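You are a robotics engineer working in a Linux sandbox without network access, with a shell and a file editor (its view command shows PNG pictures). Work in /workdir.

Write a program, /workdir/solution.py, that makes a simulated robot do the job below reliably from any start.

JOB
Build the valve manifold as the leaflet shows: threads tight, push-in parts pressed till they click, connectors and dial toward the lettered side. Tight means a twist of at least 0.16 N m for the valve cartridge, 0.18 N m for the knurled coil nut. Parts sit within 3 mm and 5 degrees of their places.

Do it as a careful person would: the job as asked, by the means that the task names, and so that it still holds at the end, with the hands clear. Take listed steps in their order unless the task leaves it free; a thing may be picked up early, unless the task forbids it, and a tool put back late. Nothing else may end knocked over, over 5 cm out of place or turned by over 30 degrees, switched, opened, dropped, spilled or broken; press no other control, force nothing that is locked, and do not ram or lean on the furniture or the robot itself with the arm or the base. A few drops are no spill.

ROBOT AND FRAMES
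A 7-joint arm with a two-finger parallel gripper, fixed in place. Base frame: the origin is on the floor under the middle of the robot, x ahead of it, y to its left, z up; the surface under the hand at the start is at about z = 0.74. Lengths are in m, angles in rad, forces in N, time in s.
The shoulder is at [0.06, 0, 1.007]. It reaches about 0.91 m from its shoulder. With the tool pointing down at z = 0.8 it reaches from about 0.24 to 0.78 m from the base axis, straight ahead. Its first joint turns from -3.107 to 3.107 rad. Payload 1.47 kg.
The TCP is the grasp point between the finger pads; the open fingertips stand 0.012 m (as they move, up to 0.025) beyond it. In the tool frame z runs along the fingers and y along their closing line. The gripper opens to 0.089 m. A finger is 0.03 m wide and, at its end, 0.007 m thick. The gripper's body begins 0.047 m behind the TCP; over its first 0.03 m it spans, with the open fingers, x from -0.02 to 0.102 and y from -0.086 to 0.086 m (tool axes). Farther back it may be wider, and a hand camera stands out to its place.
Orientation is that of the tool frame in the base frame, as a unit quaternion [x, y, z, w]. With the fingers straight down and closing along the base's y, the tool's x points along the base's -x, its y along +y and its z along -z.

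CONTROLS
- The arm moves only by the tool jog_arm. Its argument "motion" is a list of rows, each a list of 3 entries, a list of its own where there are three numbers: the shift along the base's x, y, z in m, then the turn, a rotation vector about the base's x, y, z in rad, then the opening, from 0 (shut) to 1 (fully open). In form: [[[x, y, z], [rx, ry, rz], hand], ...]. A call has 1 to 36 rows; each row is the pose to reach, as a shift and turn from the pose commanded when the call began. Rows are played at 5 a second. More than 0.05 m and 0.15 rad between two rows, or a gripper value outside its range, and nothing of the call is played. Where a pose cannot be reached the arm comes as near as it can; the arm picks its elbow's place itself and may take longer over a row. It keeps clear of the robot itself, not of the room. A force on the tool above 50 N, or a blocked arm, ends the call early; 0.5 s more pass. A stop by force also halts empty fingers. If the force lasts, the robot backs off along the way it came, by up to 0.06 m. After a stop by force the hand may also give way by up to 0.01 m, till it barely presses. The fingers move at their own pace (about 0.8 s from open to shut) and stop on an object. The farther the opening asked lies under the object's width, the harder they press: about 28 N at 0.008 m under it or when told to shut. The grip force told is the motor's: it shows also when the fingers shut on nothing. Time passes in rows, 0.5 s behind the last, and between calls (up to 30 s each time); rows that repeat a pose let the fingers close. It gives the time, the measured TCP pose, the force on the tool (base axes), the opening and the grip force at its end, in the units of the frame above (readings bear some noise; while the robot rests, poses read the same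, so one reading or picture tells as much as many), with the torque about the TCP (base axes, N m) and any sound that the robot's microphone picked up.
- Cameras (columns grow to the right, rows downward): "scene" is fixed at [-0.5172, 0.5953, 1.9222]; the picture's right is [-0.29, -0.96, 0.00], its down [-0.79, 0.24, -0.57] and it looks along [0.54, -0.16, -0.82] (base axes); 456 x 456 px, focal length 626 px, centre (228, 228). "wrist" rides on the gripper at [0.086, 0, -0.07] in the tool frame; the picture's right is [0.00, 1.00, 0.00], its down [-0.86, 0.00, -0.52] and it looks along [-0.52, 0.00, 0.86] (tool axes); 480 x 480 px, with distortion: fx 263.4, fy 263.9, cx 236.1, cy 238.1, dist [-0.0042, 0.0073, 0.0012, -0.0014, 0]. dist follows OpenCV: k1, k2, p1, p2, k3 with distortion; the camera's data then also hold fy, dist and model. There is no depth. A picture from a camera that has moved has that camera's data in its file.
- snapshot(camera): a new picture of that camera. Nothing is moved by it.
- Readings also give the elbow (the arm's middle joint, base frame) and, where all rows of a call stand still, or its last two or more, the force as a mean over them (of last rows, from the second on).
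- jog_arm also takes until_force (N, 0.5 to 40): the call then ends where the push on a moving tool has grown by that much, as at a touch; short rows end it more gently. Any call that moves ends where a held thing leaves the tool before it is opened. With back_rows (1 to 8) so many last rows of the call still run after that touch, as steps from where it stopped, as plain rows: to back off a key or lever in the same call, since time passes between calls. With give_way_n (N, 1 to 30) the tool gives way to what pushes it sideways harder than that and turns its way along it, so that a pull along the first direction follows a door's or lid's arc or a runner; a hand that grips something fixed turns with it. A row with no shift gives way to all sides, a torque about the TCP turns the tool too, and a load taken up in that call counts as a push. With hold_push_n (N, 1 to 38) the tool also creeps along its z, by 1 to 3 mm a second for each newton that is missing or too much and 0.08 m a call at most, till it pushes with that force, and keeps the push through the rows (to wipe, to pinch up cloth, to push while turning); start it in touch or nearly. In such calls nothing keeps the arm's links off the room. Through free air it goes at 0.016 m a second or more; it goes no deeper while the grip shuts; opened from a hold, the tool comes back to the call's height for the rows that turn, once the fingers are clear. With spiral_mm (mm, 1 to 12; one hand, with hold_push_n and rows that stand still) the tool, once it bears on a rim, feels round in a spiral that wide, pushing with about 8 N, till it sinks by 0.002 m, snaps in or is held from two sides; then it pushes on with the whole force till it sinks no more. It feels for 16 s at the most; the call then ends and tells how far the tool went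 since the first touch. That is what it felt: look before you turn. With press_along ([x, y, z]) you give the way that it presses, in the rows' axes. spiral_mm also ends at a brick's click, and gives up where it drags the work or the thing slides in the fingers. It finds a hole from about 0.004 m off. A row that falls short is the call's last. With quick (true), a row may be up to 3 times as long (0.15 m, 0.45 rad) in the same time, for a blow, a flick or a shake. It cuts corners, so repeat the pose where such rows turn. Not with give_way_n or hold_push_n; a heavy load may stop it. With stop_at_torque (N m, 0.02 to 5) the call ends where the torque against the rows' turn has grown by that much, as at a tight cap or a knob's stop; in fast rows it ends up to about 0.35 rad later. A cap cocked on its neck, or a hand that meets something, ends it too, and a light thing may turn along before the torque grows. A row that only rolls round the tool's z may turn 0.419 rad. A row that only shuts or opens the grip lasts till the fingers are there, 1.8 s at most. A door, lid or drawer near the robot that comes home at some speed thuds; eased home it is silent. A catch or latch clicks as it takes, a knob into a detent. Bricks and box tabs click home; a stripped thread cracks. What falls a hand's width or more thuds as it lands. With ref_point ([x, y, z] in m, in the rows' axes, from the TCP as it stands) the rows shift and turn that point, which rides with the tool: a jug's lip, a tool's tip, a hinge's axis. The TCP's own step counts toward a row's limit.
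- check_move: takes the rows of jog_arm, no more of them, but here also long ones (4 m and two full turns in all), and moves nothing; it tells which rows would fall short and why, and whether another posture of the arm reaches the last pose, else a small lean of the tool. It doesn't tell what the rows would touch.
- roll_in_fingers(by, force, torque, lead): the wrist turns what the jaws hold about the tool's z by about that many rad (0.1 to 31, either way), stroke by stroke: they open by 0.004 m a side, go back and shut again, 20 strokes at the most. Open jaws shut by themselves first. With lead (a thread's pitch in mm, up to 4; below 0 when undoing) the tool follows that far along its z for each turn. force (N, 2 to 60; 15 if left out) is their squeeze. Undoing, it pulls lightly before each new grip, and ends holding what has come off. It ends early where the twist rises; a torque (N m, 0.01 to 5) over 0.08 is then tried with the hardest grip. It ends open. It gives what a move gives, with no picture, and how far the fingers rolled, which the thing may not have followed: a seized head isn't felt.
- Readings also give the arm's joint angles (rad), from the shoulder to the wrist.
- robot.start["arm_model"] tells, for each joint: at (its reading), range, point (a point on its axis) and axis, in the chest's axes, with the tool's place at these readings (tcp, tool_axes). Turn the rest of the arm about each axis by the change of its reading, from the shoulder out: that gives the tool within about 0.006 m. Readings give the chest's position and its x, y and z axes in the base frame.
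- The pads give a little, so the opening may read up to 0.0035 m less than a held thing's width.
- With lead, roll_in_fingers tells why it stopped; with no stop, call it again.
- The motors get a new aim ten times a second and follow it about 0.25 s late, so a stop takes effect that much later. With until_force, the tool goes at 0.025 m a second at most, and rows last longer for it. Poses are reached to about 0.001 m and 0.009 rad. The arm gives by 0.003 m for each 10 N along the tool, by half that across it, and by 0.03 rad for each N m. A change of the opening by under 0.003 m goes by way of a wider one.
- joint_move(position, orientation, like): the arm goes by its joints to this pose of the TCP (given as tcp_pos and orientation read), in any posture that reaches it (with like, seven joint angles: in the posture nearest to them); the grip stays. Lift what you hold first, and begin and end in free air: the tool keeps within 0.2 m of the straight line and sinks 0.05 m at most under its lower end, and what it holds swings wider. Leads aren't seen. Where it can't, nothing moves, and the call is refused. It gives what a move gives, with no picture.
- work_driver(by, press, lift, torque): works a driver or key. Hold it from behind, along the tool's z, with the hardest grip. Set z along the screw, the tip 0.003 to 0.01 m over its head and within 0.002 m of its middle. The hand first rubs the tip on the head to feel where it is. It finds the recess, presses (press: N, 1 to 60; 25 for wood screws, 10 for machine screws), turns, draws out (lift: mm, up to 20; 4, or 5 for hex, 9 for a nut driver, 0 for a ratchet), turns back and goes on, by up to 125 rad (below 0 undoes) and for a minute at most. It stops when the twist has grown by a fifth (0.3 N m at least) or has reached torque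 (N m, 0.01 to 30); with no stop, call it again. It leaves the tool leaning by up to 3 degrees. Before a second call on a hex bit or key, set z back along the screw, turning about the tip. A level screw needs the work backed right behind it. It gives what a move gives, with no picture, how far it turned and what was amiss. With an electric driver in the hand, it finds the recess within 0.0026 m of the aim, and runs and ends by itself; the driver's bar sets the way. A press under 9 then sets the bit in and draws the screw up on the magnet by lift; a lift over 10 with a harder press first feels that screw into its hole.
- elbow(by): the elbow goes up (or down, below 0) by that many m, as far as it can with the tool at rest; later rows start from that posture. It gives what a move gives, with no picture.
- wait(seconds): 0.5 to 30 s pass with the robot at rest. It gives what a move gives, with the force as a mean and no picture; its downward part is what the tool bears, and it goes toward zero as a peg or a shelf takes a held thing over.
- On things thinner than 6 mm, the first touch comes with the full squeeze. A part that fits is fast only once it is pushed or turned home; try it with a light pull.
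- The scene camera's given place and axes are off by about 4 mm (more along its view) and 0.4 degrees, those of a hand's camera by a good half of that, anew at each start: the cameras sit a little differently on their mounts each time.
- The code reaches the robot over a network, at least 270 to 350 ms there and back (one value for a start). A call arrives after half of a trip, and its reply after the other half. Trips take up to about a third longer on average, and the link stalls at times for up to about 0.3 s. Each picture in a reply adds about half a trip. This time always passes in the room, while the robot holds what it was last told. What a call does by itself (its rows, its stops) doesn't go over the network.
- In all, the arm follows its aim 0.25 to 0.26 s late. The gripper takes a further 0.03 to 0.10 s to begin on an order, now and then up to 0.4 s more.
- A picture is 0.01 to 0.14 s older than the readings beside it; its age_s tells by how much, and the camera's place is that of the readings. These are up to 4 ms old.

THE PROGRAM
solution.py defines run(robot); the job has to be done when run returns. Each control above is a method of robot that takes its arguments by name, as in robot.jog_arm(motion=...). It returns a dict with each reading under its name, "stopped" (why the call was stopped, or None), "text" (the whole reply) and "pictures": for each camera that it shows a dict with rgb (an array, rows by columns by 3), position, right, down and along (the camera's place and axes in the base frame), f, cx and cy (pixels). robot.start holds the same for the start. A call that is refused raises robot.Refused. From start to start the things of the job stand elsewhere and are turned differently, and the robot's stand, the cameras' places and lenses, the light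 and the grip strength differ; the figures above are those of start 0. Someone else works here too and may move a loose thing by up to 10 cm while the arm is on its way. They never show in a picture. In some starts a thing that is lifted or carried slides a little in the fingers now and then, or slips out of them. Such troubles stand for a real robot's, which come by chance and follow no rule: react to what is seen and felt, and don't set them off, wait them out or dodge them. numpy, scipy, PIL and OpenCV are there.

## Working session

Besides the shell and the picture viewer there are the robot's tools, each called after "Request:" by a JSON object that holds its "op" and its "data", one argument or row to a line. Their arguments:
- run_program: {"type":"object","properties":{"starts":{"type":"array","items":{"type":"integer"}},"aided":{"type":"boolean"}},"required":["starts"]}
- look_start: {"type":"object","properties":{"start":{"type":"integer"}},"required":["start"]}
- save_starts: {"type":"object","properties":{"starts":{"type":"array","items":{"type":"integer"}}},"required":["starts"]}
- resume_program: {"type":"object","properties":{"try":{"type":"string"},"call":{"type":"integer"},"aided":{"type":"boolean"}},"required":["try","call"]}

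Start 0 reads:
clock: 0.0
tcp_pos: [0.4043, 0.2249, 1.0456]
orientation: [0.0, 1.0, 0.0, 0.0]
ft_force: [0.8, 1.3, -0.7]
torque: [-0.01, -0.01, -0.03]
opening: 0.0887
gripper_force: 0.1
joint angles: [0.93, -0.243, -0.312, 2.056, -0.077, 1.318, -2.496]
elbow: [0.0599, -0.0243, 1.3009]
chest position: [0.0, 0.0, 1.007]
chest axes: [[1.0, 0.0, 0.0], [0.0, 1.0, 0.0], [0.0, 0.0, 1.0]]
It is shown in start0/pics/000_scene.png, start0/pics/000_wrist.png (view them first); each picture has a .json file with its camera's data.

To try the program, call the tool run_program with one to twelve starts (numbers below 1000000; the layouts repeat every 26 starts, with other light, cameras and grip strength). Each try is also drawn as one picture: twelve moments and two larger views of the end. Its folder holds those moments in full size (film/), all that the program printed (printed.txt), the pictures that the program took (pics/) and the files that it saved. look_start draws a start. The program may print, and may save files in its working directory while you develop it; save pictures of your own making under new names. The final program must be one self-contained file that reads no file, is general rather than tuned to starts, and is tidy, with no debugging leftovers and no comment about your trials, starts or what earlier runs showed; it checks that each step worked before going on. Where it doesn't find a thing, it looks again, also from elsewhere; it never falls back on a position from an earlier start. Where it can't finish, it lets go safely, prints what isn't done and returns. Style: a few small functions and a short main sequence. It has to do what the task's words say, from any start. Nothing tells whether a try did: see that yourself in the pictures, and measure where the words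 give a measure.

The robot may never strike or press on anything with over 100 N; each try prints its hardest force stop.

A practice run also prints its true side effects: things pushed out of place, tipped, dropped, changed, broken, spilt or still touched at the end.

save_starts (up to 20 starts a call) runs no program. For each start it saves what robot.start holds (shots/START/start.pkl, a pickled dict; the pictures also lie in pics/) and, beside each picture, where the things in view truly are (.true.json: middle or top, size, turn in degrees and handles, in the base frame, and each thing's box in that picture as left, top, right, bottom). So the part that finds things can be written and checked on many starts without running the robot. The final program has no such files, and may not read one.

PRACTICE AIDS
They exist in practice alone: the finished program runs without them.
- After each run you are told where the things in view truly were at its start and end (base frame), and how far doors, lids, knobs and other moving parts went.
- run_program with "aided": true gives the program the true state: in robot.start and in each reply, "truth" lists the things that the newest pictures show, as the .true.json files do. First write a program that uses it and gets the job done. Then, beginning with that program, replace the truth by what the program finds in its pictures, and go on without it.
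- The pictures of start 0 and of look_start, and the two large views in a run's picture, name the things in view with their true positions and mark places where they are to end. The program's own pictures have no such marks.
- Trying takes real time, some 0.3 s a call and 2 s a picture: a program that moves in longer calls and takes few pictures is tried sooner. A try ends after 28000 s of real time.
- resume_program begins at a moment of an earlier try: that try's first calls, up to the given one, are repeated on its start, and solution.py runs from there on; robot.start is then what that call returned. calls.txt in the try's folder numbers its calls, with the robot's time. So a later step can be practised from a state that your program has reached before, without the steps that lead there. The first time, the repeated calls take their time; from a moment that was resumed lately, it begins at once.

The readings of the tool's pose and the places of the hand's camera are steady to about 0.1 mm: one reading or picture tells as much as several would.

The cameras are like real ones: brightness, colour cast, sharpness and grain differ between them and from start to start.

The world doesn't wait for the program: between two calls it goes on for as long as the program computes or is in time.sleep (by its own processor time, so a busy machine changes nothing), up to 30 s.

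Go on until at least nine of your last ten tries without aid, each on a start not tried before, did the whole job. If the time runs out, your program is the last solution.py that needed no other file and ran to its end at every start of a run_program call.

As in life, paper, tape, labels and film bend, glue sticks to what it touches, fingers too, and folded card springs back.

```bash
cd /workdir; ls -laR . | head -50; cat start0/pics/*.json; nproc; free -g
```

```text
.:
total 16
drwxr-xr-x  4 agent agent 4096 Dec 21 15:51 .
drwxr-xr-x 22 root  root  4096 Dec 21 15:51 ..
drwxr-xr-x  2 agent agent 4096 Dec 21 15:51 pics
drwxr-xr-x  3 agent agent 4096 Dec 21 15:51 start0

./pics:
total 8
drwxr-xr-x 2 agent agent 4096 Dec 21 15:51 .
drwxr-xr-x 4 agent agent 4096 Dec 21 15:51 ..

./start0:
total 12
drwxr-xr-x 3 agent agent 4096 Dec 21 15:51 .
drwxr-xr-x 4 agent agent 4096 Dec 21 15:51 ..
drwxr-xr-x 2 agent agent 4096 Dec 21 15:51 pics

./start0/pics:
total 604
drwxr-xr-x 2 agent agent   4096 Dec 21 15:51 .
drwxr-xr-x 3 agent agent   4096 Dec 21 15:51 ..
-rw-r--r-- 1 agent agent    199 Jan  1  1970 000_scene.json
-rw-r--r-- 1 agent agent 312594 Jan  1  1970 000_scene.png
-rw-r--r-- 1 agent agent    274 Jan  1  1970 000_wrist.json
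-rw-r--r-- 1 agent agent 283762 Jan  1  1970 000_wrist.png
{"position": [-0.5172, 0.5953, 1.9222], "right": [-0.2893, -0.9572, 0.0], "down": [-0.7887, 0.2384, -0.5666], "along": [0.5424, -0.1639, -0.824], "f": 626.4, "cx": 228.0, "cy": 228.0, "age_s": 0.098}{"position": [0.3183, 0.225, 1.1163], "right": [-0.0011, 1.0, -0.0005], "down": [0.8565, 0.0011, 0.5161], "along": [0.5161, 0.0001, -0.8565], "f": 263.4, "cx": 236.1, "cy": 238.1, "fy": 263.9, "dist": [-0.0042, 0.0073, 0.0012, -0.0014, 0], "model": "radial", "age_s": 0.019}2
               total        used        free      shared  buff/cache   available
Mem:               3           0           3           0           0           3
Swap:              0           0           0
```

View /workdir/start0/pics/000_scene.png

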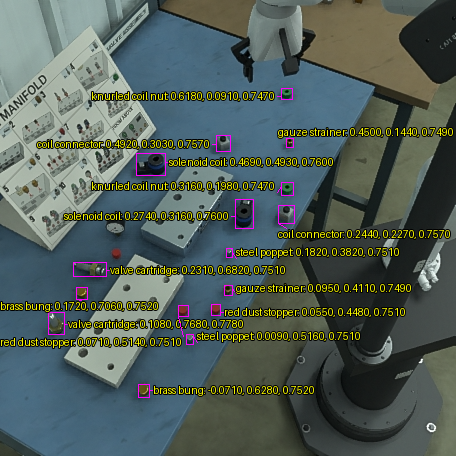

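View /workdir/start0/pics/000_wrist.png

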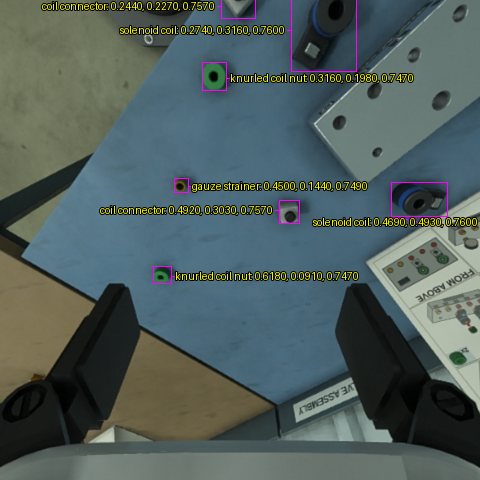

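Request:
{"op": "save_starts", "data": {
  "starts": [0,1,2,3,4,5,6,7,8,9,10,11,12,13,14,15,16,17,18,19]
}}

```text
shots/0: start.pkl, pics/000_scene.true.json, pics/000_wrist.true.json
shots/1: start.pkl, pics/000_scene.true.json, pics/000_wrist.true.json
shots/2: start.pkl, pics/000_scene.true.json, pics/000_wrist.true.json
shots/3: start.pkl, pics/000_scene.true.json, pics/000_wrist.true.json
shots/4: start.pkl, pics/000_scene.true.json, pics/000_wrist.true.json
shots/5: start.pkl, pics/000_scene.true.json, pics/000_wrist.true.json
shots/6: start.pkl, pics/000_scene.true.json, pics/000_wrist.true.json
shots/7: start.pkl, pics/000_scene.true.json, pics/000_wrist.true.json
shots/8: start.pkl, pics/000_scene.true.json, pics/000_wrist.true.json
shots/9: start.pkl, pics/000_scene.true.json, pics/000_wrist.true.json
shots/10: start.pkl, pics/000_scene.true.json, pics/000_wrist.true.json
shots/11: start.pkl, pics/000_scene.true.json, pics/000_wrist.true.json
shots/12: start.pkl, pics/000_scene.true.json, pics/000_wrist.true.json
shots/13: start.pkl, pics/000_scene.true.json, pics/000_wrist.true.json
shots/14: start.pkl, pics/000_scene.true.json, pics/000_wrist.true.json
shots/15: start.pkl, pics/000_scene.true.json, pics/000_wrist.true.json
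shots/16: start.pkl, pics/000_scene.true.json, pics/000_wrist.true.json
shots/17: start.pkl, pics/000_scene.true.json, pics/000_wrist.true.json
shots/18: start.pkl, pics/000_scene.true.json, pics/000_wrist.true.json
shots/19: start.pkl, pics/000_scene.true.json, pics/000_wrist.true.json
```

Request:
{"op": "look_start", "data": {
  "start": 1
}}

```text
clock: 0.0
tcp_pos: [0.3967, 0.3574, 1.0903]
orientation: [0.0, 1.0, 0.0, 0.0]
ft_force: [-0.5, -0.2, -1.4]
torque: [-0.03, 0.02, -0.08]
opening: 0.0888
gripper_force: 0.0
joint angles: [0.792, 0.047, 0.024, 1.632, -0.002, 1.463, -2.325]
elbow: [0.1072, 0.0469, 1.296]
chest position: [-0.0, 0.0, 1.0068]
chest axes: [[1.0, 0.0, 0.0], [0.0, 1.0, 0.0], [0.0, 0.0, 1.0]]
pictures: runs/002_start1/pics/000_scene.png, runs/002_start1/pics/000_wrist.png
```

```bash
cd /workdir; ls shots/0 shots/0/pics runs/*; cat shots/0/pics/000_scene.true.json; echo; python3 -c "
import pickle
d=pickle.load(open('shots/0/start.pkl','rb'))
for k,v in d.items():
    if k!='pictures': print(k,v)
    else:
        for c,p in v.items(): print(c,{a:(b if a!='rgb' else b.shape) for a,b in p.items()})
"; python3 -V; pip list 2>/dev/null
```

```text
runs/002_start1:
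pics

shots/0:
pics
start.pkl

shots/0/pics:
000_scene.json
000_scene.png
000_scene.true.json
000_wrist.json
000_wrist.png
000_wrist.true.json
{"time_s": 0.0, "things": [{"name": "gauze strainer", "centre": [0.45, 0.144, 0.749], "size": [0.017, 0.017, 0.018], "yaw": -8.0, "tilt": 0, "foot_top_z": [0.74, 0.758], "box": [286, 138, 293, 147]}, {"name": "solenoid coil", "centre": [0.469, 0.493, 0.76], "size": [0.038, 0.068, 0.04], "yaw": 174.0, "tilt": 0, "foot_top_z": [0.74, 0.78], "box": [136, 153, 165, 175]}, {"name": "gauze strainer", "centre": [0.095, 0.411, 0.749], "size": [0.017, 0.017, 0.018], "yaw": -5.0, "tilt": 0, "foot_top_z": [0.74, 0.758], "box": [224, 285, 232, 295]}, {"name": "solenoid coil", "centre": [0.274, 0.316, 0.76], "size": [0.038, 0.068, 0.04], "yaw": 63.0, "tilt": 0, "foot_top_z": [0.74, 0.78], "box": [235, 199, 253, 228]}, {"name": "steel poppet", "centre": [0.009, 0.516, 0.751], "size": [0.014, 0.014, 0.022], "yaw": 146.0, "tilt": 0, "foot_top_z": [0.74, 0.762], "box": [186, 334, 193, 344]}, {"name": "steel poppet", "centre": [0.182, 0.382, 0.751], "size": [0.014, 0.014, 0.022], "yaw": -1.0, "tilt": 0, "foot_top_z": [0.74, 0.762], "box": [226, 248, 232, 257]}, {"name": "valve cartridge", "centre": [0.108, 0.768, 0.778], "size": [0.03, 0.026, 0.076], "yaw": -30.0, "tilt": 0, "foot_top_z": [0.74, 0.816], "box": [48, 312, 64, 334]}, {"name": "knurled coil nut", "centre": [0.618, 0.091, 0.747], "size": [0.028, 0.028, 0.015], "yaw": -61.0, "tilt": 0, "foot_top_z": [0.74, 0.755], "box": [281, 88, 292, 99]}, {"name": "coil connector", "centre": [0.492, 0.303, 0.757], "size": [0.026, 0.026, 0.035], "yaw": 9.0, "tilt": 0, "foot_top_z": [0.74, 0.775], "box": [216, 135, 230, 151]}, {"name": "valve cartridge", "centre": [0.231, 0.682, 0.751], "size": [0.03, 0.026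, 0.076], "yaw": 128.0, "tilt": 99, "foot_top_z": [0.726, 0.777], "box": [73, 262, 106, 276]}, {"name": "knurled coil nut", "centre": [0.316, 0.198, 0.747], "size": [0.028, 0.028, 0.015], "yaw": -139.0, "tilt": 0, "foot_top_z": [0.74, 0.755], "box": [281, 182, 293, 195]}, {"name": "coil connector", "centre": [0.244, 0.227, 0.757], "size": [0.026, 0.026, 0.035], "yaw": -138.0, "tilt": 0, "foot_top_z": [0.74, 0.775], "box": [278, 205, 294, 223]}, {"name": "brass bung", "centre": [0.172, 0.706, 0.752], "size": [0.021, 0.021, 0.024], "yaw": -110.0, "tilt": 0, "foot_top_z": [0.74, 0.764], "box": [76, 287, 87, 299]}, {"name": "brass bung", "centre": [-0.071, 0.628, 0.752], "size": [0.021, 0.021, 0.024], "yaw": -120.0, "tilt": 0, "foot_top_z": [0.74, 0.764], "box": [138, 384, 149, 397]}, {"name": "red dust stopper", "centre": [0.071, 0.514, 0.751], "size": [0.019, 0.019, 0.023], "yaw": 91.0, "tilt": 0, "foot_top_z": [0.74, 0.763], "box": [178, 305, 188, 316]}, {"name": "red dust stopper", "centre": [0.055, 0.448, 0.751], "size": [0.019, 0.019, 0.023], "yaw": -68.0, "tilt": 0, "foot_top_z": [0.74, 0.763], "box": [211, 304, 220, 315]}]}
stopped None
text clock: 0.0
tcp_pos: [0.4043, 0.2249, 1.0456]
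orientation: [0.0, 1.0, 0.0, 0.0]
ft_force: [0.8, 1.3, -0.7]
torque: [-0.01, -0.01, -0.03]
opening: 0.0887
gripper_force: 0.1
joint angles: [0.93, -0.243, -0.312, 2.056, -0.077, 1.318, -2.496]
elbow: [0.0599, -0.0243, 1.3009]
chest position: [0.0, 0.0, 1.007]
chest axes: [[1.0, 0.0, 0.0], [0.0, 1.0, 0.0], [0.0, 0.0, 1.0]]
clock 0.0
tcp_pos [0.4043, 0.2249, 1.0456]
orientation [0.0, 1.0, 0.0, 0.0]
ft_force [0.8, 1.3, -0.7]
torque [-0.01, -0.01, -0.03]
opening 0.0887
gripper_force 0.1
joint angles [0.93, -0.243, -0.312, 2.056, -0.077, 1.318, -2.496]
elbow [0.0599, -0.0243, 1.3009]
chest position [0.0, 0.0, 1.007]
chest axes [[1.0, 0.0, 0.0], [0.0, 1.0, 0.0], [0.0, 0.0, 1.0]]
scene {'position': array([-0.5172,  0.5953,  1.9222]), 'right': array([-0.2893, -0.9572,  0.    ]), 'down': array([-0.7887,  0.2384, -0.5666]), 'along': array([ 0.5424, -0.1639, -0.824 ]), 'f': 626.4, 'cx': 228.0, 'cy': 228.0, 'age_s': 0.098, 'rgb': (456, 456, 3)}
wrist {'position': array([0.3183, 0.225 , 1.1163]), 'right': array([-1.1e-03,  1.0e+00, -5.0e-04]), 'down': array([0.8565, 0.0011, 0.5161]), 'along': array([ 5.161e-01,  1.000e-04, -8.565e-01]), 'f': 263.4, 'cx': 236.1, 'cy': 238.1, 'fy': 263.9, 'dist': array([-0.0042,  0.0073,  0.0012, -0.0014,  0.    ]), 'model': 'radial', 'age_s': 0.019, 'rgb': (480, 480, 3)}
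arm_model {'at': [0.92991, -0.2426, -0.31224, 2.05565, -0.07627, 1.31772, -2.49617], 'range': [[-3.05433, 3.05433], [-2.02458, 2.05949], [-3.05433, 3.05433], [-0.05236, 3.15905], [-3.05433, 3.05433], [-1.65806, 3.10669], [-3.05433, 3.05433]], 'point': [[0.06, 0.0, 0.0], [0.06, 0.0, 0.0], [0.0179, -0.0564, 0.2844], [0.0598, -0.0272, 0.2964], [0.3438, 0.1792, 0.2855], [0.3438, 0.1792, 0.2855], [0.4045, 0.2249, 0.1885]], 'axis': [[0.0, 0.0, 1.0], [-0.8016, 0.5979, 0.0], [-0.1436, -0.1925, 0.9707], [-0.5845, 0.808, 0.0738], [0.7734, 0.5824, -0.2503], [-0.6015, 0.7989, 0.0], [0.0, 0.0001, -1.0]], 'slides': [False, False, False, False, False, False, False], 'tcp': [0.4045, 0.2249, 0.0387], 'tool_axes': [[-1.0, 0.0, 0.0], [0.0, 1.0, 0.0001], [0.0, 0.0001, -1.0]]}
Python 3.13.15
```

View /workdir/runs/002_start1/pics/000_scene.png

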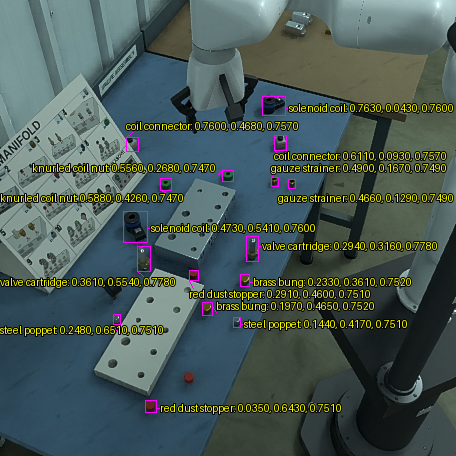

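View /workdir/runs/002_start1/pics/000_wrist.png

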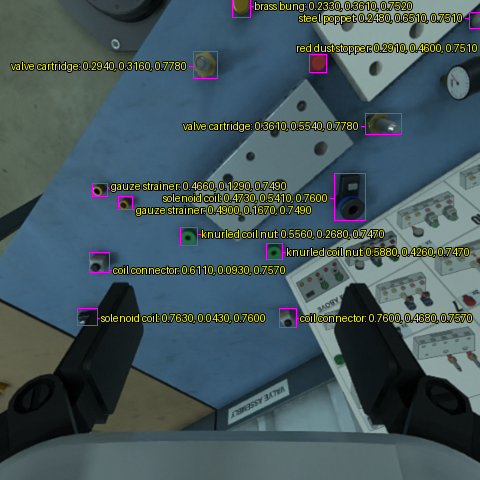

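```bash
cd /workdir; mkdir -p tmp; python3 -c "
import cv2, numpy as np
print(cv2.__version__, np.__version__)
im=cv2.imread('shots/0/pics/000_scene.png'); cv2.imwrite('tmp/a.png',cv2.resize(im,None,fx=3,fy=3,interpolation=cv2.INTER_CUBIC))
ims=[cv2.imread(f'shots/{i}/pics/000_scene.png') for i in range(1,13)]
cv2.imwrite('tmp/b.png',np.vstack([np.hstack(ims[i*4:i*4+4]) for i in range(3)]))
"; python3 -c "
import json,glob,collections
c=collections.Counter()
for f in glob.glob('shots/*/pics/*.true.json'):
    for t in json.load(open(f))['things']: c[t['name'],tuple(t['size']),tuple(t.keys())]+=1
for k,v in c.items(): print(k,v)
"; python3 -c "import scipy,PIL; print(scipy.__version__)"; python3 -c "import torch" ; python3 -c "import sklearn"; python3 -c "import matplotlib"; which gcc g++ cc
```

```text
4.12.0 2.3.5
('gauze strainer', (0.017, 0.017, 0.018), ('name', 'centre', 'size', 'yaw', 'tilt', 'foot_top_z', 'box')) 74
('solenoid coil', (0.038, 0.068, 0.04), ('name', 'centre', 'size', 'yaw', 'tilt', 'foot_top_z', 'box')) 77
('steel poppet', (0.014, 0.014, 0.022), ('name', 'centre', 'size', 'yaw', 'tilt', 'foot_top_z', 'box')) 69
('valve cartridge', (0.03, 0.026, 0.076), ('name', 'centre', 'size', 'yaw', 'tilt', 'foot_top_z')) 13
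('knurled coil nut', (0.028, 0.028, 0.015), ('name', 'centre', 'size', 'yaw', 'tilt', 'foot_top_z')) 15
('coil connector', (0.026, 0.026, 0.035), ('name', 'centre', 'size', 'yaw', 'tilt', 'foot_top_z', 'box')) 71
('valve cartridge', (0.03, 0.026, 0.076), ('name', 'centre', 'size', 'yaw', 'tilt', 'foot_top_z', 'box')) 65
('coil connector', (0.026, 0.026, 0.035), ('name', 'centre', 'size', 'yaw', 'tilt', 'foot_top_z')) 9
('brass bung', (0.021, 0.021, 0.024), ('name', 'centre', 'size', 'yaw', 'tilt', 'foot_top_z', 'box')) 66
('red dust stopper', (0.019, 0.019, 0.023), ('name', 'centre', 'size', 'yaw', 'tilt', 'foot_top_z', 'box')) 63
('knurled coil nut', (0.028, 0.028, 0.015), ('name', 'centre', 'size', 'yaw', 'tilt', 'foot_top_z', 'box')) 65
('steel poppet', (0.014, 0.014, 0.022), ('name', 'centre', 'size', 'yaw', 'tilt', 'foot_top_z')) 11
('brass bung', (0.021, 0.021, 0.024), ('name', 'centre', 'size', 'yaw', 'tilt', 'foot_top_z')) 14
('red dust stopper', (0.019, 0.019, 0.023), ('name', 'centre', 'size', 'yaw', 'tilt', 'foot_top_z')) 19
('solenoid coil', (0.038, 0.068, 0.04), ('name', 'centre', 'size', 'yaw', 'tilt', 'foot_top_z')) 3
('gauze strainer', (0.017, 0.017, 0.018), ('name', 'centre', 'size', 'yaw', 'tilt', 'foot_top_z')) 6
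1.16.1Traceback (most recent call last):
  File "<string>", line 1, in <module>
    import torch
ModuleNotFoundError: No module named 'torch'
Traceback (most recent call last):
  File "<string>", line 1, in <module>
    import sklearn
ModuleNotFoundError: No module named 'sklearn'
Traceback (most recent call last):
  File "<string>", line 1, in <module>
    import matplotlib
ModuleNotFoundError: No module named 'matplotlib'
which: no gcc in (/usr/local/sbin:/usr/local/bin:/usr/sbin:/usr/bin:/sbin:/bin)
which: no g++ in (/usr/local/sbin:/usr/local/bin:/usr/sbin:/usr/bin:/sbin:/bin)
which: no cc in (/usr/local/sbin:/usr/local/bin:/usr/sbin:/usr/bin:/sbin:/bin)
```

View /workdir/tmp/a.png

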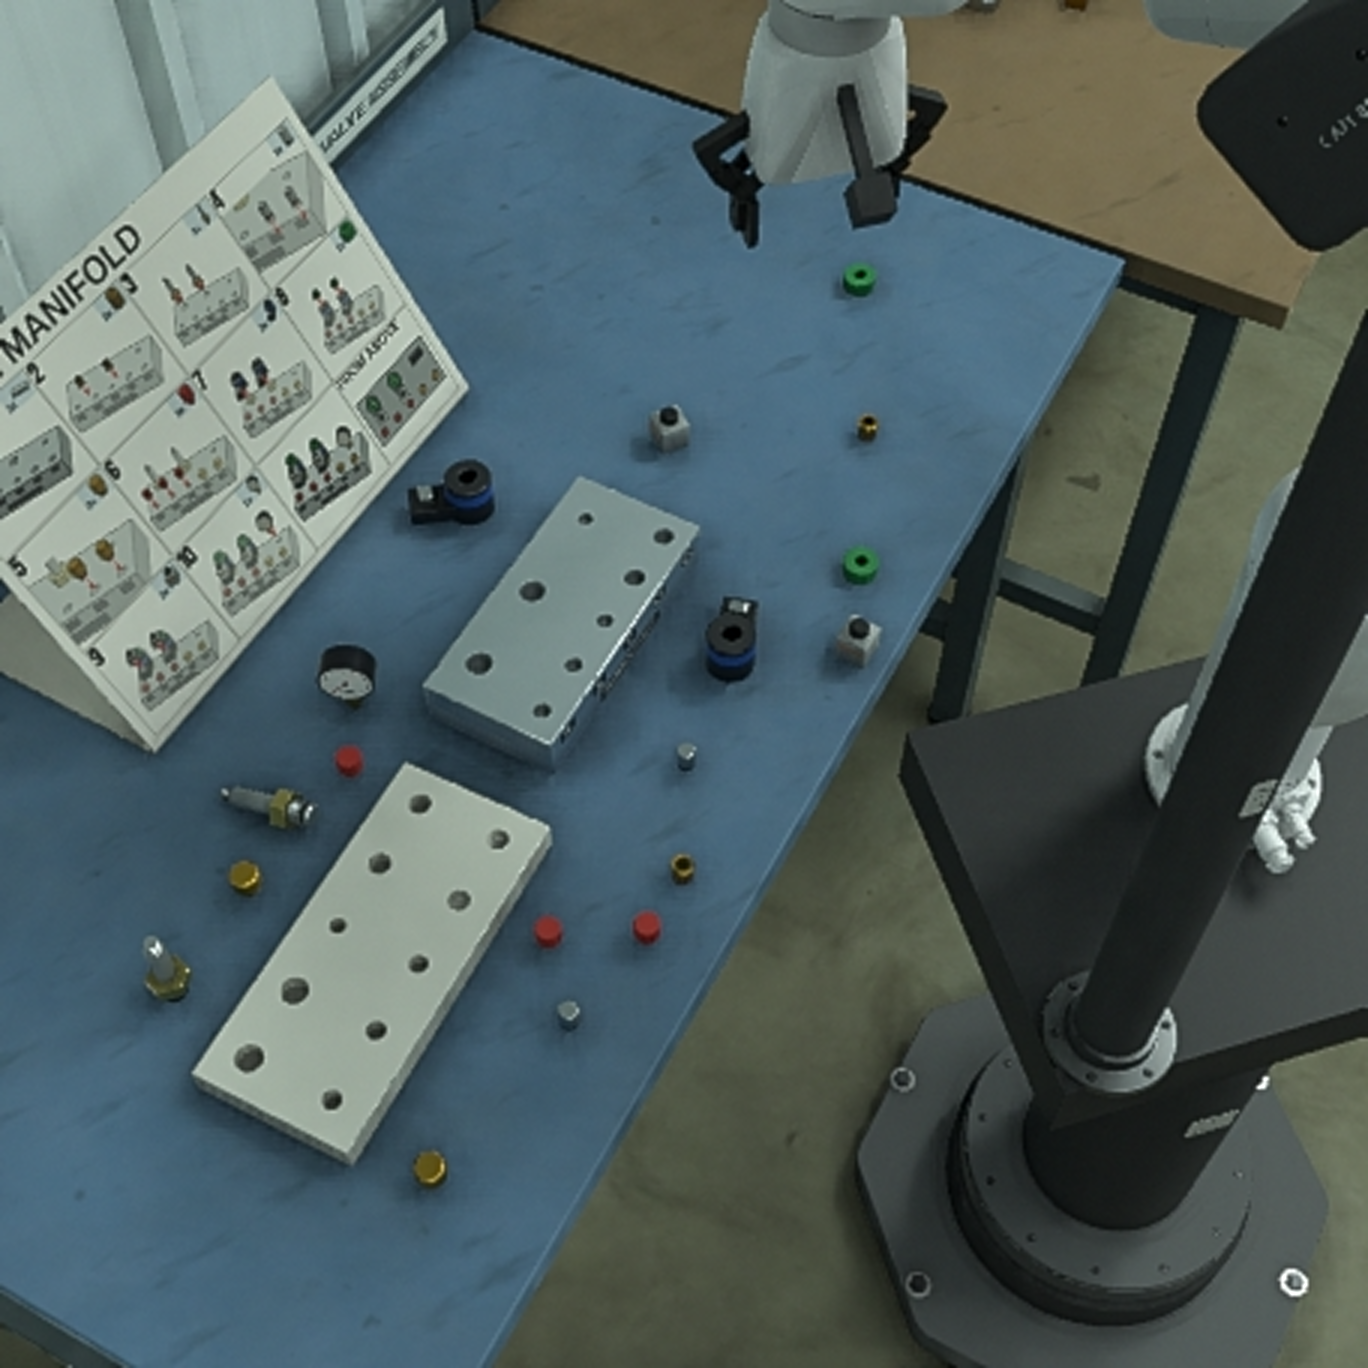

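View /workdir/tmp/b.png

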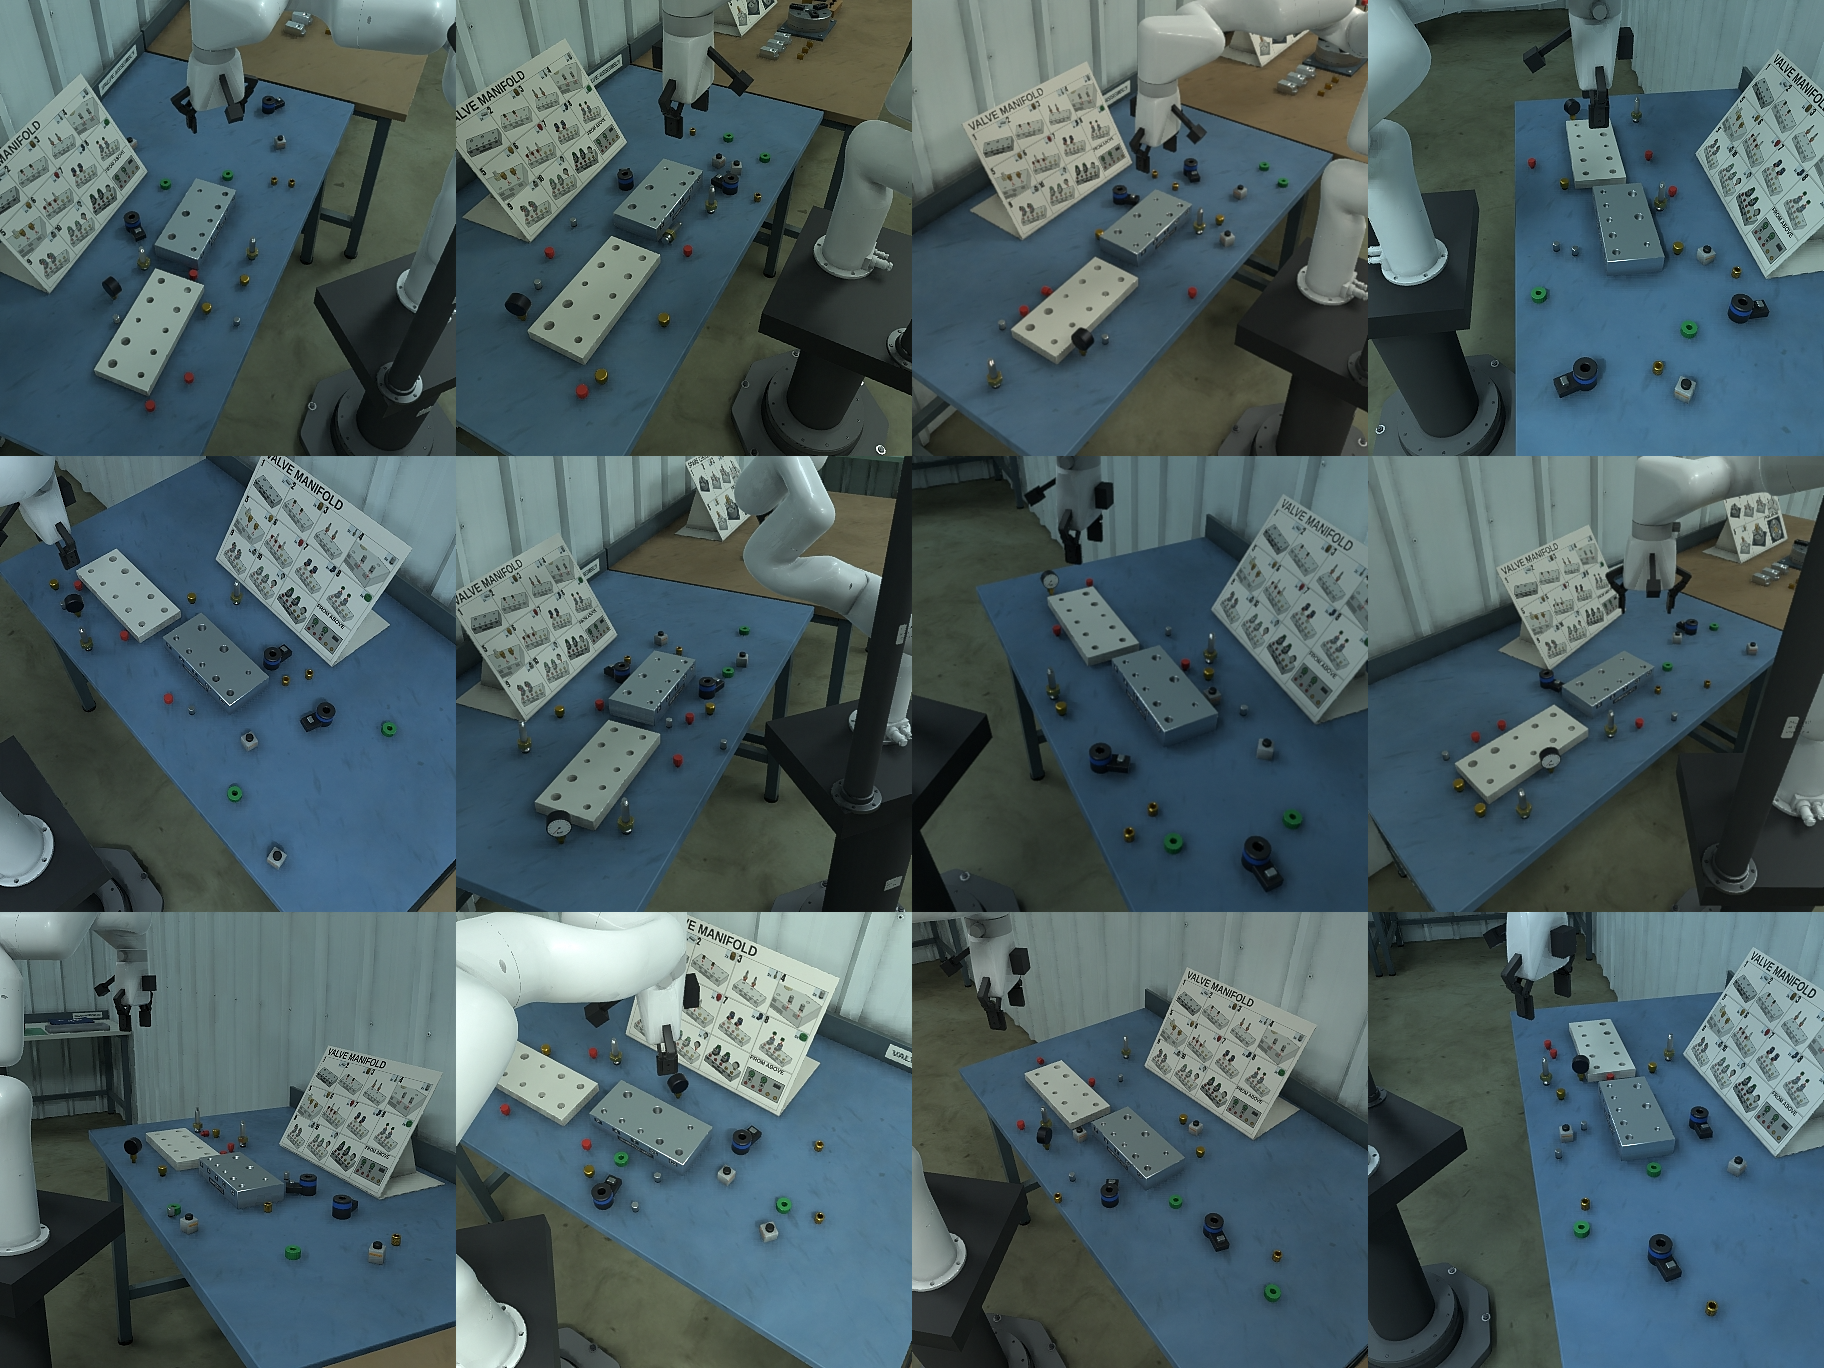

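```bash
cd /workdir; cat > tmp/geo.py <<'E'
import numpy as np, json, sys
def ray(c,u,v):
    d=np.array(c['along'])+np.array(c['right'])*(u-c['cx'])/c['f']+np.array(c['down'])*(v-c['cy'])/c['f']
    return d
def hit(c,u,v,z):
    d=ray(c,u,v);p=np.array(c['position']);return p+d*(z-p[2])/d[2]
E
python3 -c "
import sys; sys.path.insert(0,'tmp')
from geo import *
c=json.load(open('shots/0/pics/000_scene.json'))
for n,(u,v,z) in dict(l1=(155,750,.74),l2=(468,388,.74),m1=(425,685,.78),m2=(583,478,.78),m3=(698,527,.78),m4=(553,745,.78),t1=(408,765,.76),t2=(551,825,.76),t3=(351,1155,.76),t4=(193,1075,.76),e1=(1120,260,.74),e2=(485,1368,.74),e3=(480,30,.74)).items(): print(n,hit(c,u/3,v/3,z).round(3))
for z in [.9,.95,1.0]: print(hit(c,273/3,80/3,z))
"
python3 - <<'E'
import json,glob
for i in range(20):
    t=json.load(open(f'/workdir/shots/{i}/pics/000_scene.true.json'))['things']
    import numpy as np
    r=[np.hypot(x['centre'][0]-.06,x['centre'][1]) for x in t]
    a=[np.degrees(np.arctan2(x['centre'][1],x['centre'][0]-.06)) for x in t]
    print(i,len(t),'r %.2f %.2f'%(min(r),max(r)),'a %.0f %.0f'%(min(a),max(a)),[(x['name'],x['tilt'],x['centre'][2]) for x in t if x['tilt']>2 or abs(x['foot_top_z'][0]-.74)>.002])
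E
```

```text
l1 [0.318 0.755 0.74 ]
l2 [0.609 0.448 0.74 ]
m1 [0.289 0.551 0.78 ]
m2 [0.449 0.388 0.78 ]
m3 [0.374 0.314 0.78 ]
m4 [0.211 0.474 0.78 ]
t1 [0.237 0.577 0.76 ]
t2 [0.158 0.49  0.76 ]
t3 [-0.041  0.674  0.76 ]
t4 [0.043 0.763 0.76 ]
e1 [ 0.592 -0.152  0.74 ]
e2 [-0.189  0.623  0.74 ]
e3 [1.083 0.326 0.74 ]
[0.85102354 0.54565304 0.9       ]
[0.78409811 0.54808147 0.95      ]
[0.71717268 0.55050991 1.        ]
0 16 r 0.29 0.77 a 9 102 [('valve cartridge', 99, 0.751)]
1 16 r 0.39 0.84 a 4 92 []
2 16 r 0.24 0.63 a -43 58 [('valve cartridge', 99, 0.751)]
3 16 r 0.25 0.73 a -50 57 []
4 16 r 0.27 0.71 a -46 50 []
5 16 r 0.40 0.75 a -42 54 []
6 16 r 0.34 0.74 a 9 99 []
7 16 r 0.36 0.72 a 6 82 []
8 16 r 0.30 0.72 a -6 96 []
9 16 r 0.30 0.75 a 14 88 [('red dust stopper', 90, 0.749)]
10 16 r 0.32 0.71 a 9 85 []
11 16 r 0.27 0.80 a 3 92 [('red dust stopper', 90, 0.749)]
12 16 r 0.42 0.79 a 8 85 []
13 16 r 0.32 0.77 a -42 52 [('red dust stopper', 90, 0.75)]
14 16 r 0.40 0.77 a -5 89 []
15 16 r 0.27 0.68 a -59 48 []
16 16 r 0.48 0.84 a 8 87 []
17 16 r 0.38 0.78 a 4 94 [('brass bung', 90, 0.75)]
18 16 r 0.28 0.71 a -42 60 [('valve cartridge', 99, 0.751)]
19 16 r 0.33 0.74 a -30 58 [('valve cartridge', 99, 0.751)]
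```

Request:
{"op": "save_starts", "data": {
  "starts": [20,21,22,23,24,25,26,27,28,29,30,31,32,33,34,35,36,37,38,39]
}}

```text
shots/20: start.pkl, pics/000_scene.true.json, pics/000_wrist.true.json
shots/21: start.pkl, pics/000_scene.true.json, pics/000_wrist.true.json
shots/22: start.pkl, pics/000_scene.true.json, pics/000_wrist.true.json
shots/23: start.pkl, pics/000_scene.true.json, pics/000_wrist.true.json
shots/24: start.pkl, pics/000_scene.true.json, pics/000_wrist.true.json
shots/25: start.pkl, pics/000_scene.true.json, pics/000_wrist.true.json
shots/26: start.pkl, pics/000_scene.true.json, pics/000_wrist.true.json
shots/27: start.pkl, pics/000_scene.true.json, pics/000_wrist.true.json
shots/28: start.pkl, pics/000_scene.true.json, pics/000_wrist.true.json
shots/29: start.pkl, pics/000_scene.true.json, pics/000_wrist.true.json
shots/30: start.pkl, pics/000_scene.true.json, pics/000_wrist.true.json
shots/31: start.pkl, pics/000_scene.true.json, pics/000_wrist.true.json
shots/32: start.pkl, pics/000_scene.true.json, pics/000_wrist.true.json
shots/33: start.pkl, pics/000_scene.true.json, pics/000_wrist.true.json
shots/34: start.pkl, pics/000_scene.true.json, pics/000_wrist.true.json
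shots/35: start.pkl, pics/000_scene.true.json, pics/000_wrist.true.json
shots/36: start.pkl, pics/000_scene.true.json, pics/000_wrist.true.json
shots/37: start.pkl, pics/000_scene.true.json, pics/000_wrist.true.json
shots/38: start.pkl, pics/000_scene.true.json, pics/000_wrist.true.json
shots/39: start.pkl, pics/000_scene.true.json, pics/000_wrist.true.json
```

```bash
cd /workdir; cat > solution.py <<'E'
import numpy as np, time
from scipy.spatial.transform import Rotation as Rot

def tool_R(yaw, pitch=0.0):
    # camera sits on tool +x ; heading = direction the camera looks to (-x tool)
    return Rot.from_euler('z', yaw)*Rot.from_euler('y', -pitch)*Rot.from_quat([0,1,0,0])

class Arm:
    def __init__(s, robot):
        s.r=robot; s.last=robot.start
        s.p=np.array(robot.start['tcp_pos']); s.R=Rot.from_quat(robot.start['orientation']); s.hand=1.0
    def go(s,p,R,**kw):
        d=np.array(p)-s.p; rv=(R*s.R.inv()).as_rotvec()
        n=int(max(1,np.ceil(np.linalg.norm(d)/.045),np.ceil(np.linalg.norm(rv)/.14)))
        rows=[[list(d*(i+1)/n),list(rv*(i+1)/n),s.hand] for i in range(n)]
        s.last=s.r.jog_arm(motion=rows,**kw); s.p=np.array(p); s.R=R
        print(s.last['text']); print(list(s.last.keys()), list(s.last.get('pictures',{})))
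        return s.last

def run(robot):
    a=Arm(robot)
    c=np.array([.4635,.6015,.74]); yaw=np.arctan2(.291,.307)
    f=np.array([np.cos(yaw),np.sin(yaw),0]); l=np.array([-f[1],f[0],0])
    R=tool_R(yaw,0.3)
    a.go(c-f*.10+[0,0,.27],R); print(robot.snapshot(camera='wrist')['text'])
    robot.snapshot(camera='scene')
    for h,back in [(.26,-.02),(.19,.03),(.12,.08)]:
        for side in [.13,0,-.13]:
            a.go(c-f*back+l*side+[0,0,h],R); robot.snapshot(camera='wrist')
E
```

```text
(no output)
```

Request:
{"op": "run_program", "data": {
  "starts": [0]
}}

```text
start 0: the program ran to its end; ended at 29 s after 21 calls; force stops 0; side effects: none; picture: runs/004_start0/film.png
truly, at the start (base frame, m): gauze strainer middle [0.45, 0.144, 0.749], turned -8.0 degrees; solenoid coil middle [0.469, 0.493, 0.76], turned 174.0 degrees; gauze strainer middle [0.095, 0.411, 0.749], turned -5.0 degrees; solenoid coil middle [0.274, 0.316, 0.76], turned 63.0 degrees; steel poppet middle [0.009, 0.516, 0.751], turned 146.0 degrees; steel poppet middle [0.182, 0.382, 0.751], turned -1.0 degrees; valve cartridge middle [0.108, 0.768, 0.778], turned -30.0 degrees; knurled coil nut middle [0.618, 0.091, 0.747], turned -61.0 degrees; coil connector middle [0.492, 0.303, 0.757], turned 9.0 degrees; valve cartridge middle [0.231, 0.682, 0.751], turned 128.0 degrees; knurled coil nut middle [0.316, 0.198, 0.747], turned -139.0 degrees; coil connector middle [0.244, 0.227, 0.757], turned -138.0 degrees; brass bung middle [0.172, 0.706, 0.752], turned -110.0 degrees; brass bung middle [-0.071, 0.628, 0.752], turned -120.0 degrees; red dust stopper middle [0.071, 0.514, 0.751], turned 91.0 degrees; red dust stopper middle [0.055, 0.448, 0.751], turned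 -68.0 degrees
truly, at the end (base frame, m): gauze strainer middle [0.45, 0.144, 0.749], turned -8.0 degrees; solenoid coil middle [0.469, 0.493, 0.76], turned 174.0 degrees; gauze strainer middle [0.095, 0.411, 0.749], turned -5.0 degrees; solenoid coil middle [0.274, 0.316, 0.76], turned 63.0 degrees; steel poppet middle [0.009, 0.516, 0.751], turned 146.0 degrees; steel poppet middle [0.182, 0.382, 0.751], turned -1.0 degrees; valve cartridge middle [0.108, 0.768, 0.778], turned -30.0 degrees; knurled coil nut middle [0.618, 0.091, 0.747], turned -61.0 degrees; coil connector middle [0.492, 0.303, 0.757], turned 9.0 degrees; valve cartridge middle [0.231, 0.682, 0.751], turned 128.0 degrees; knurled coil nut middle [0.316, 0.198, 0.747], turned -139.0 degrees; coil connector middle [0.244, 0.227, 0.757], turned -138.0 degrees; brass bung middle [0.172, 0.706, 0.752], turned -110.0 degrees; brass bung middle [-0.071, 0.628, 0.752], turned -120.0 degrees; red dust stopper middle [0.071, 0.514, 0.751], turned 91.0 degrees; red dust stopper middle [0.055, 0.448, 0.751], turned -68.0 degrees
ng: 0.0887
gripper_force: 0.0
joint angles: [0.569, 0.454, 0.239, 1.649, -0.155, 0.757, -3.035]
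elbow: [0.1987, 0.1039, 1.2481]
joints allow a turn about the tool's z of: [6.283, -0.349]
chest position: [0.0001, -0.0001, 1.007]
chest axes: [[1.0, -0.0001, -0.0001], [0.0001, 1.0, 0.0001], [0.0001, -0.0001, 1.0]]
['stopped', 'text', 'clock', 'tcp_pos', 'orientation', 'ft_force', 'torque', 'opening', 'gripper_force', 'joint angles', 'elbow', "joints allow a turn about the tool's z of", 'chest position', 'chest axes', 'pictures'] []
clock: 23.2
tcp_pos: [0.3166, 0.6095, 0.8618]
orientation: [-0.366, 0.919, 0.056, 0.138]
ft_force: [-0.1, -0.1, -0.1]
torque: [0.02, 0.0, -0.01]
opening: 0.0887
gripper_force: 0.0
joint angles: [1.03, 0.585, 0.204, 1.639, -0.372, 0.686, -2.454]
elbow: [0.1558, 0.179, 1.2206]
joints allow a turn about the tool's z of: [6.283, -0.698]
chest position: [0.0, 0.0, 1.007]
chest axes: [[1.0, 0.0, 0.0], [0.0, 1.0, 0.0], [0.0, 0.0, 1.0]]
['stopped', 'text', 'clock', 'tcp_pos', 'orientation', 'ft_force', 'torque', 'opening', 'gripper_force', 'joint angles', 'elbow', "joints allow a turn about the tool's z of", 'chest position', 'chest axes', 'pictures'] []
clock: 25.9
tcp_pos: [0.4048, 0.5165, 0.8606]
orientation: [-0.367, 0.918, 0.055, 0.137]
ft_force: [0.2, -0.4, -0.4]
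torque: [0.0, 0.04, 0.02]
opening: 0.0887
gripper_force: 0.0
joint angles: [0.778, 0.456, 0.237, 1.861, -0.312, 0.565, -2.684]
elbow: [0.1779, 0.1316, 1.2468]
joints allow a turn about the tool's z of: [6.283, -0.698]
chest position: [0.0, 0.0, 1.007]
chest axes: [[1.0, 0.0, 0.0], [0.0, 1.0, 0.0], [0.0, 0.0, 1.0]]
['stopped', 'text', 'clock', 'tcp_pos', 'orientation', 'ft_force', 'torque', 'opening', 'gripper_force', 'joint angles', 'elbow', "joints allow a turn about the tool's z of", 'chest position', 'chest axes', 'pictures'] []
clock: 28.7
tcp_pos: [0.4946, 0.4227, 0.8617]
orientation: [-0.367, 0.919, 0.056, 0.137]
ft_force: [0.5, 0.2, 0.1]
torque: [-0.01, -0.02, 0.0]
opening: 0.0887
gripper_force: 0.0
joint angles: [0.548, 0.405, 0.236, 1.941, -0.182, 0.513, -3.004]
elbow: [0.1941, 0.0946, 1.2555]
joints allow a turn about the tool's z of: [6.283, -0.524]
chest position: [0.0, 0.0, 1.007]
chest axes: [[1.0, 0.0, 0.0], [0.0, 1.0, 0.0], [0.0, 0.0, 1.0]]
['stopped', 'text', 'clock', 'tcp_pos', 'orientation', 'ft_force', 'torque', 'opening', 'gripper_force', 'joint angles', 'elbow', "joints allow a turn about the tool's z of", 'chest position', 'chest axes', 'pictures'] []
```

```bash
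cd /workdir; ls runs/004_start0 runs/004_start0/pics; cat runs/004_start0/calls.txt | cut -c1-200 | head -8; head -32 runs/004_start0/printed.txt; python3 -c "
import cv2,glob,numpy as np
fs=sorted(glob.glob('runs/004_start0/pics/*wrist.png'));print(fs)
ims=[cv2.imread(f) for f in fs[-9:]]
cv2.imwrite('tmp/a.png',np.vstack([np.hstack(ims[i*3:i*3+3]) for i in range(3)]))"
```

```text
runs/004_start0:
calls.txt
film
film.png
pics
printed.txt
solution.py

runs/004_start0/pics:
000_scene.json
000_scene.png
000_wrist.json
000_wrist.png
002_wrist.json
002_wrist.png
003_scene.json
003_scene.png
005_wrist.json
005_wrist.png
007_wrist.json
007_wrist.png
010_wrist.json
010_wrist.png
013_wrist.json
013_wrist.png
015_wrist.json
015_wrist.png
017_wrist.json
017_wrist.png
020_wrist.json
020_wrist.png
023_wrist.json
023_wrist.png
025_wrist.json
025_wrist.png
1 2.9 s jog_arm
2 3.2 s snapshot
3 3.7 s snapshot
4 5.7 s jog_arm
5 6.0 s snapshot
6 8.6 s jog_arm
7 8.9 s snapshot
8 11.3 s jog_arm
clock: 2.9
tcp_pos: [0.3914, 0.5333, 1.0113]
orientation: [-0.367, 0.918, 0.056, 0.138]
ft_force: [0.3, 0.0, -0.5]
torque: [0.03, -0.04, -0.02]
opening: 0.0887
gripper_force: 0.1
joint angles: [1.086, 0.302, -0.054, 1.621, -0.079, 0.932, -2.827]
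elbow: [0.127, 0.1193, 1.2714]
joints allow a turn about the tool's z of: [6.283, -0.175]
chest position: [0.0, 0.0, 1.007]
chest axes: [[1.0, 0.0, 0.0], [0.0, 1.0, 0.0], [0.0, 0.0, 1.0]]
['stopped', 'text', 'clock', 'tcp_pos', 'orientation', 'ft_force', 'torque', 'opening', 'gripper_force', 'joint angles', 'elbow', "joints allow a turn about the tool's z of", 'chest position', 'chest axes', 'pictures'] []
taken
clock: 5.7
tcp_pos: [0.3882, 0.679, 1.0009]
orientation: [-0.367, 0.918, 0.056, 0.137]
ft_force: [0.0, 0.7, 0.2]
torque: [-0.02, 0.01, 0.0]
opening: 0.0887
gripper_force: 0.0
joint angles: [1.166, 1.091, -0.063, 0.354, -0.054, 1.422, -2.756]
elbow: [0.1761, 0.2615, 1.0989]
out of reach, approached as far as the arm can: row 4 (row 4: the arm is stretched; short by 0.031 m and 0.0 rad)
joints allow a turn about the tool's z of: [5.934, -0.349]
chest position: [0.0, 0.0, 1.007]
chest axes: [[1.0, 0.0, 0.0], [0.0, 1.0, 0.0], [0.0, 0.0, 1.0]]
['stopped', 'text', 'clock', 'tcp_pos', 'orientation', 'ft_force', 'torque', 'opening', 'gripper_force', 'joint angles', 'elbow', 'out of reach, approached as far as the arm can', "joints allow a turn about the tool's z of", 'chest position', 'chest axes', 'pictures'] []
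clock: 8.6
tcp_pos: [0.4788, 0.5842, 1.0008]
orientation: [-0.367, 0.919, 0.056, 0.137]
ft_force: [0.6, -0.3, 0.2]
['runs/004_start0/pics/000_wrist.png', 'runs/004_start0/pics/002_wrist.png', 'runs/004_start0/pics/005_wrist.png', 'runs/004_start0/pics/007_wrist.png', 'runs/004_start0/pics/010_wrist.png', 'runs/004_start0/pics/013_wrist.png', 'runs/004_start0/pics/015_wrist.png', 'runs/004_start0/pics/017_wrist.png', 'runs/004_start0/pics/020_wrist.png', 'runs/004_start0/pics/023_wrist.png', 'runs/004_start0/pics/025_wrist.png']
```

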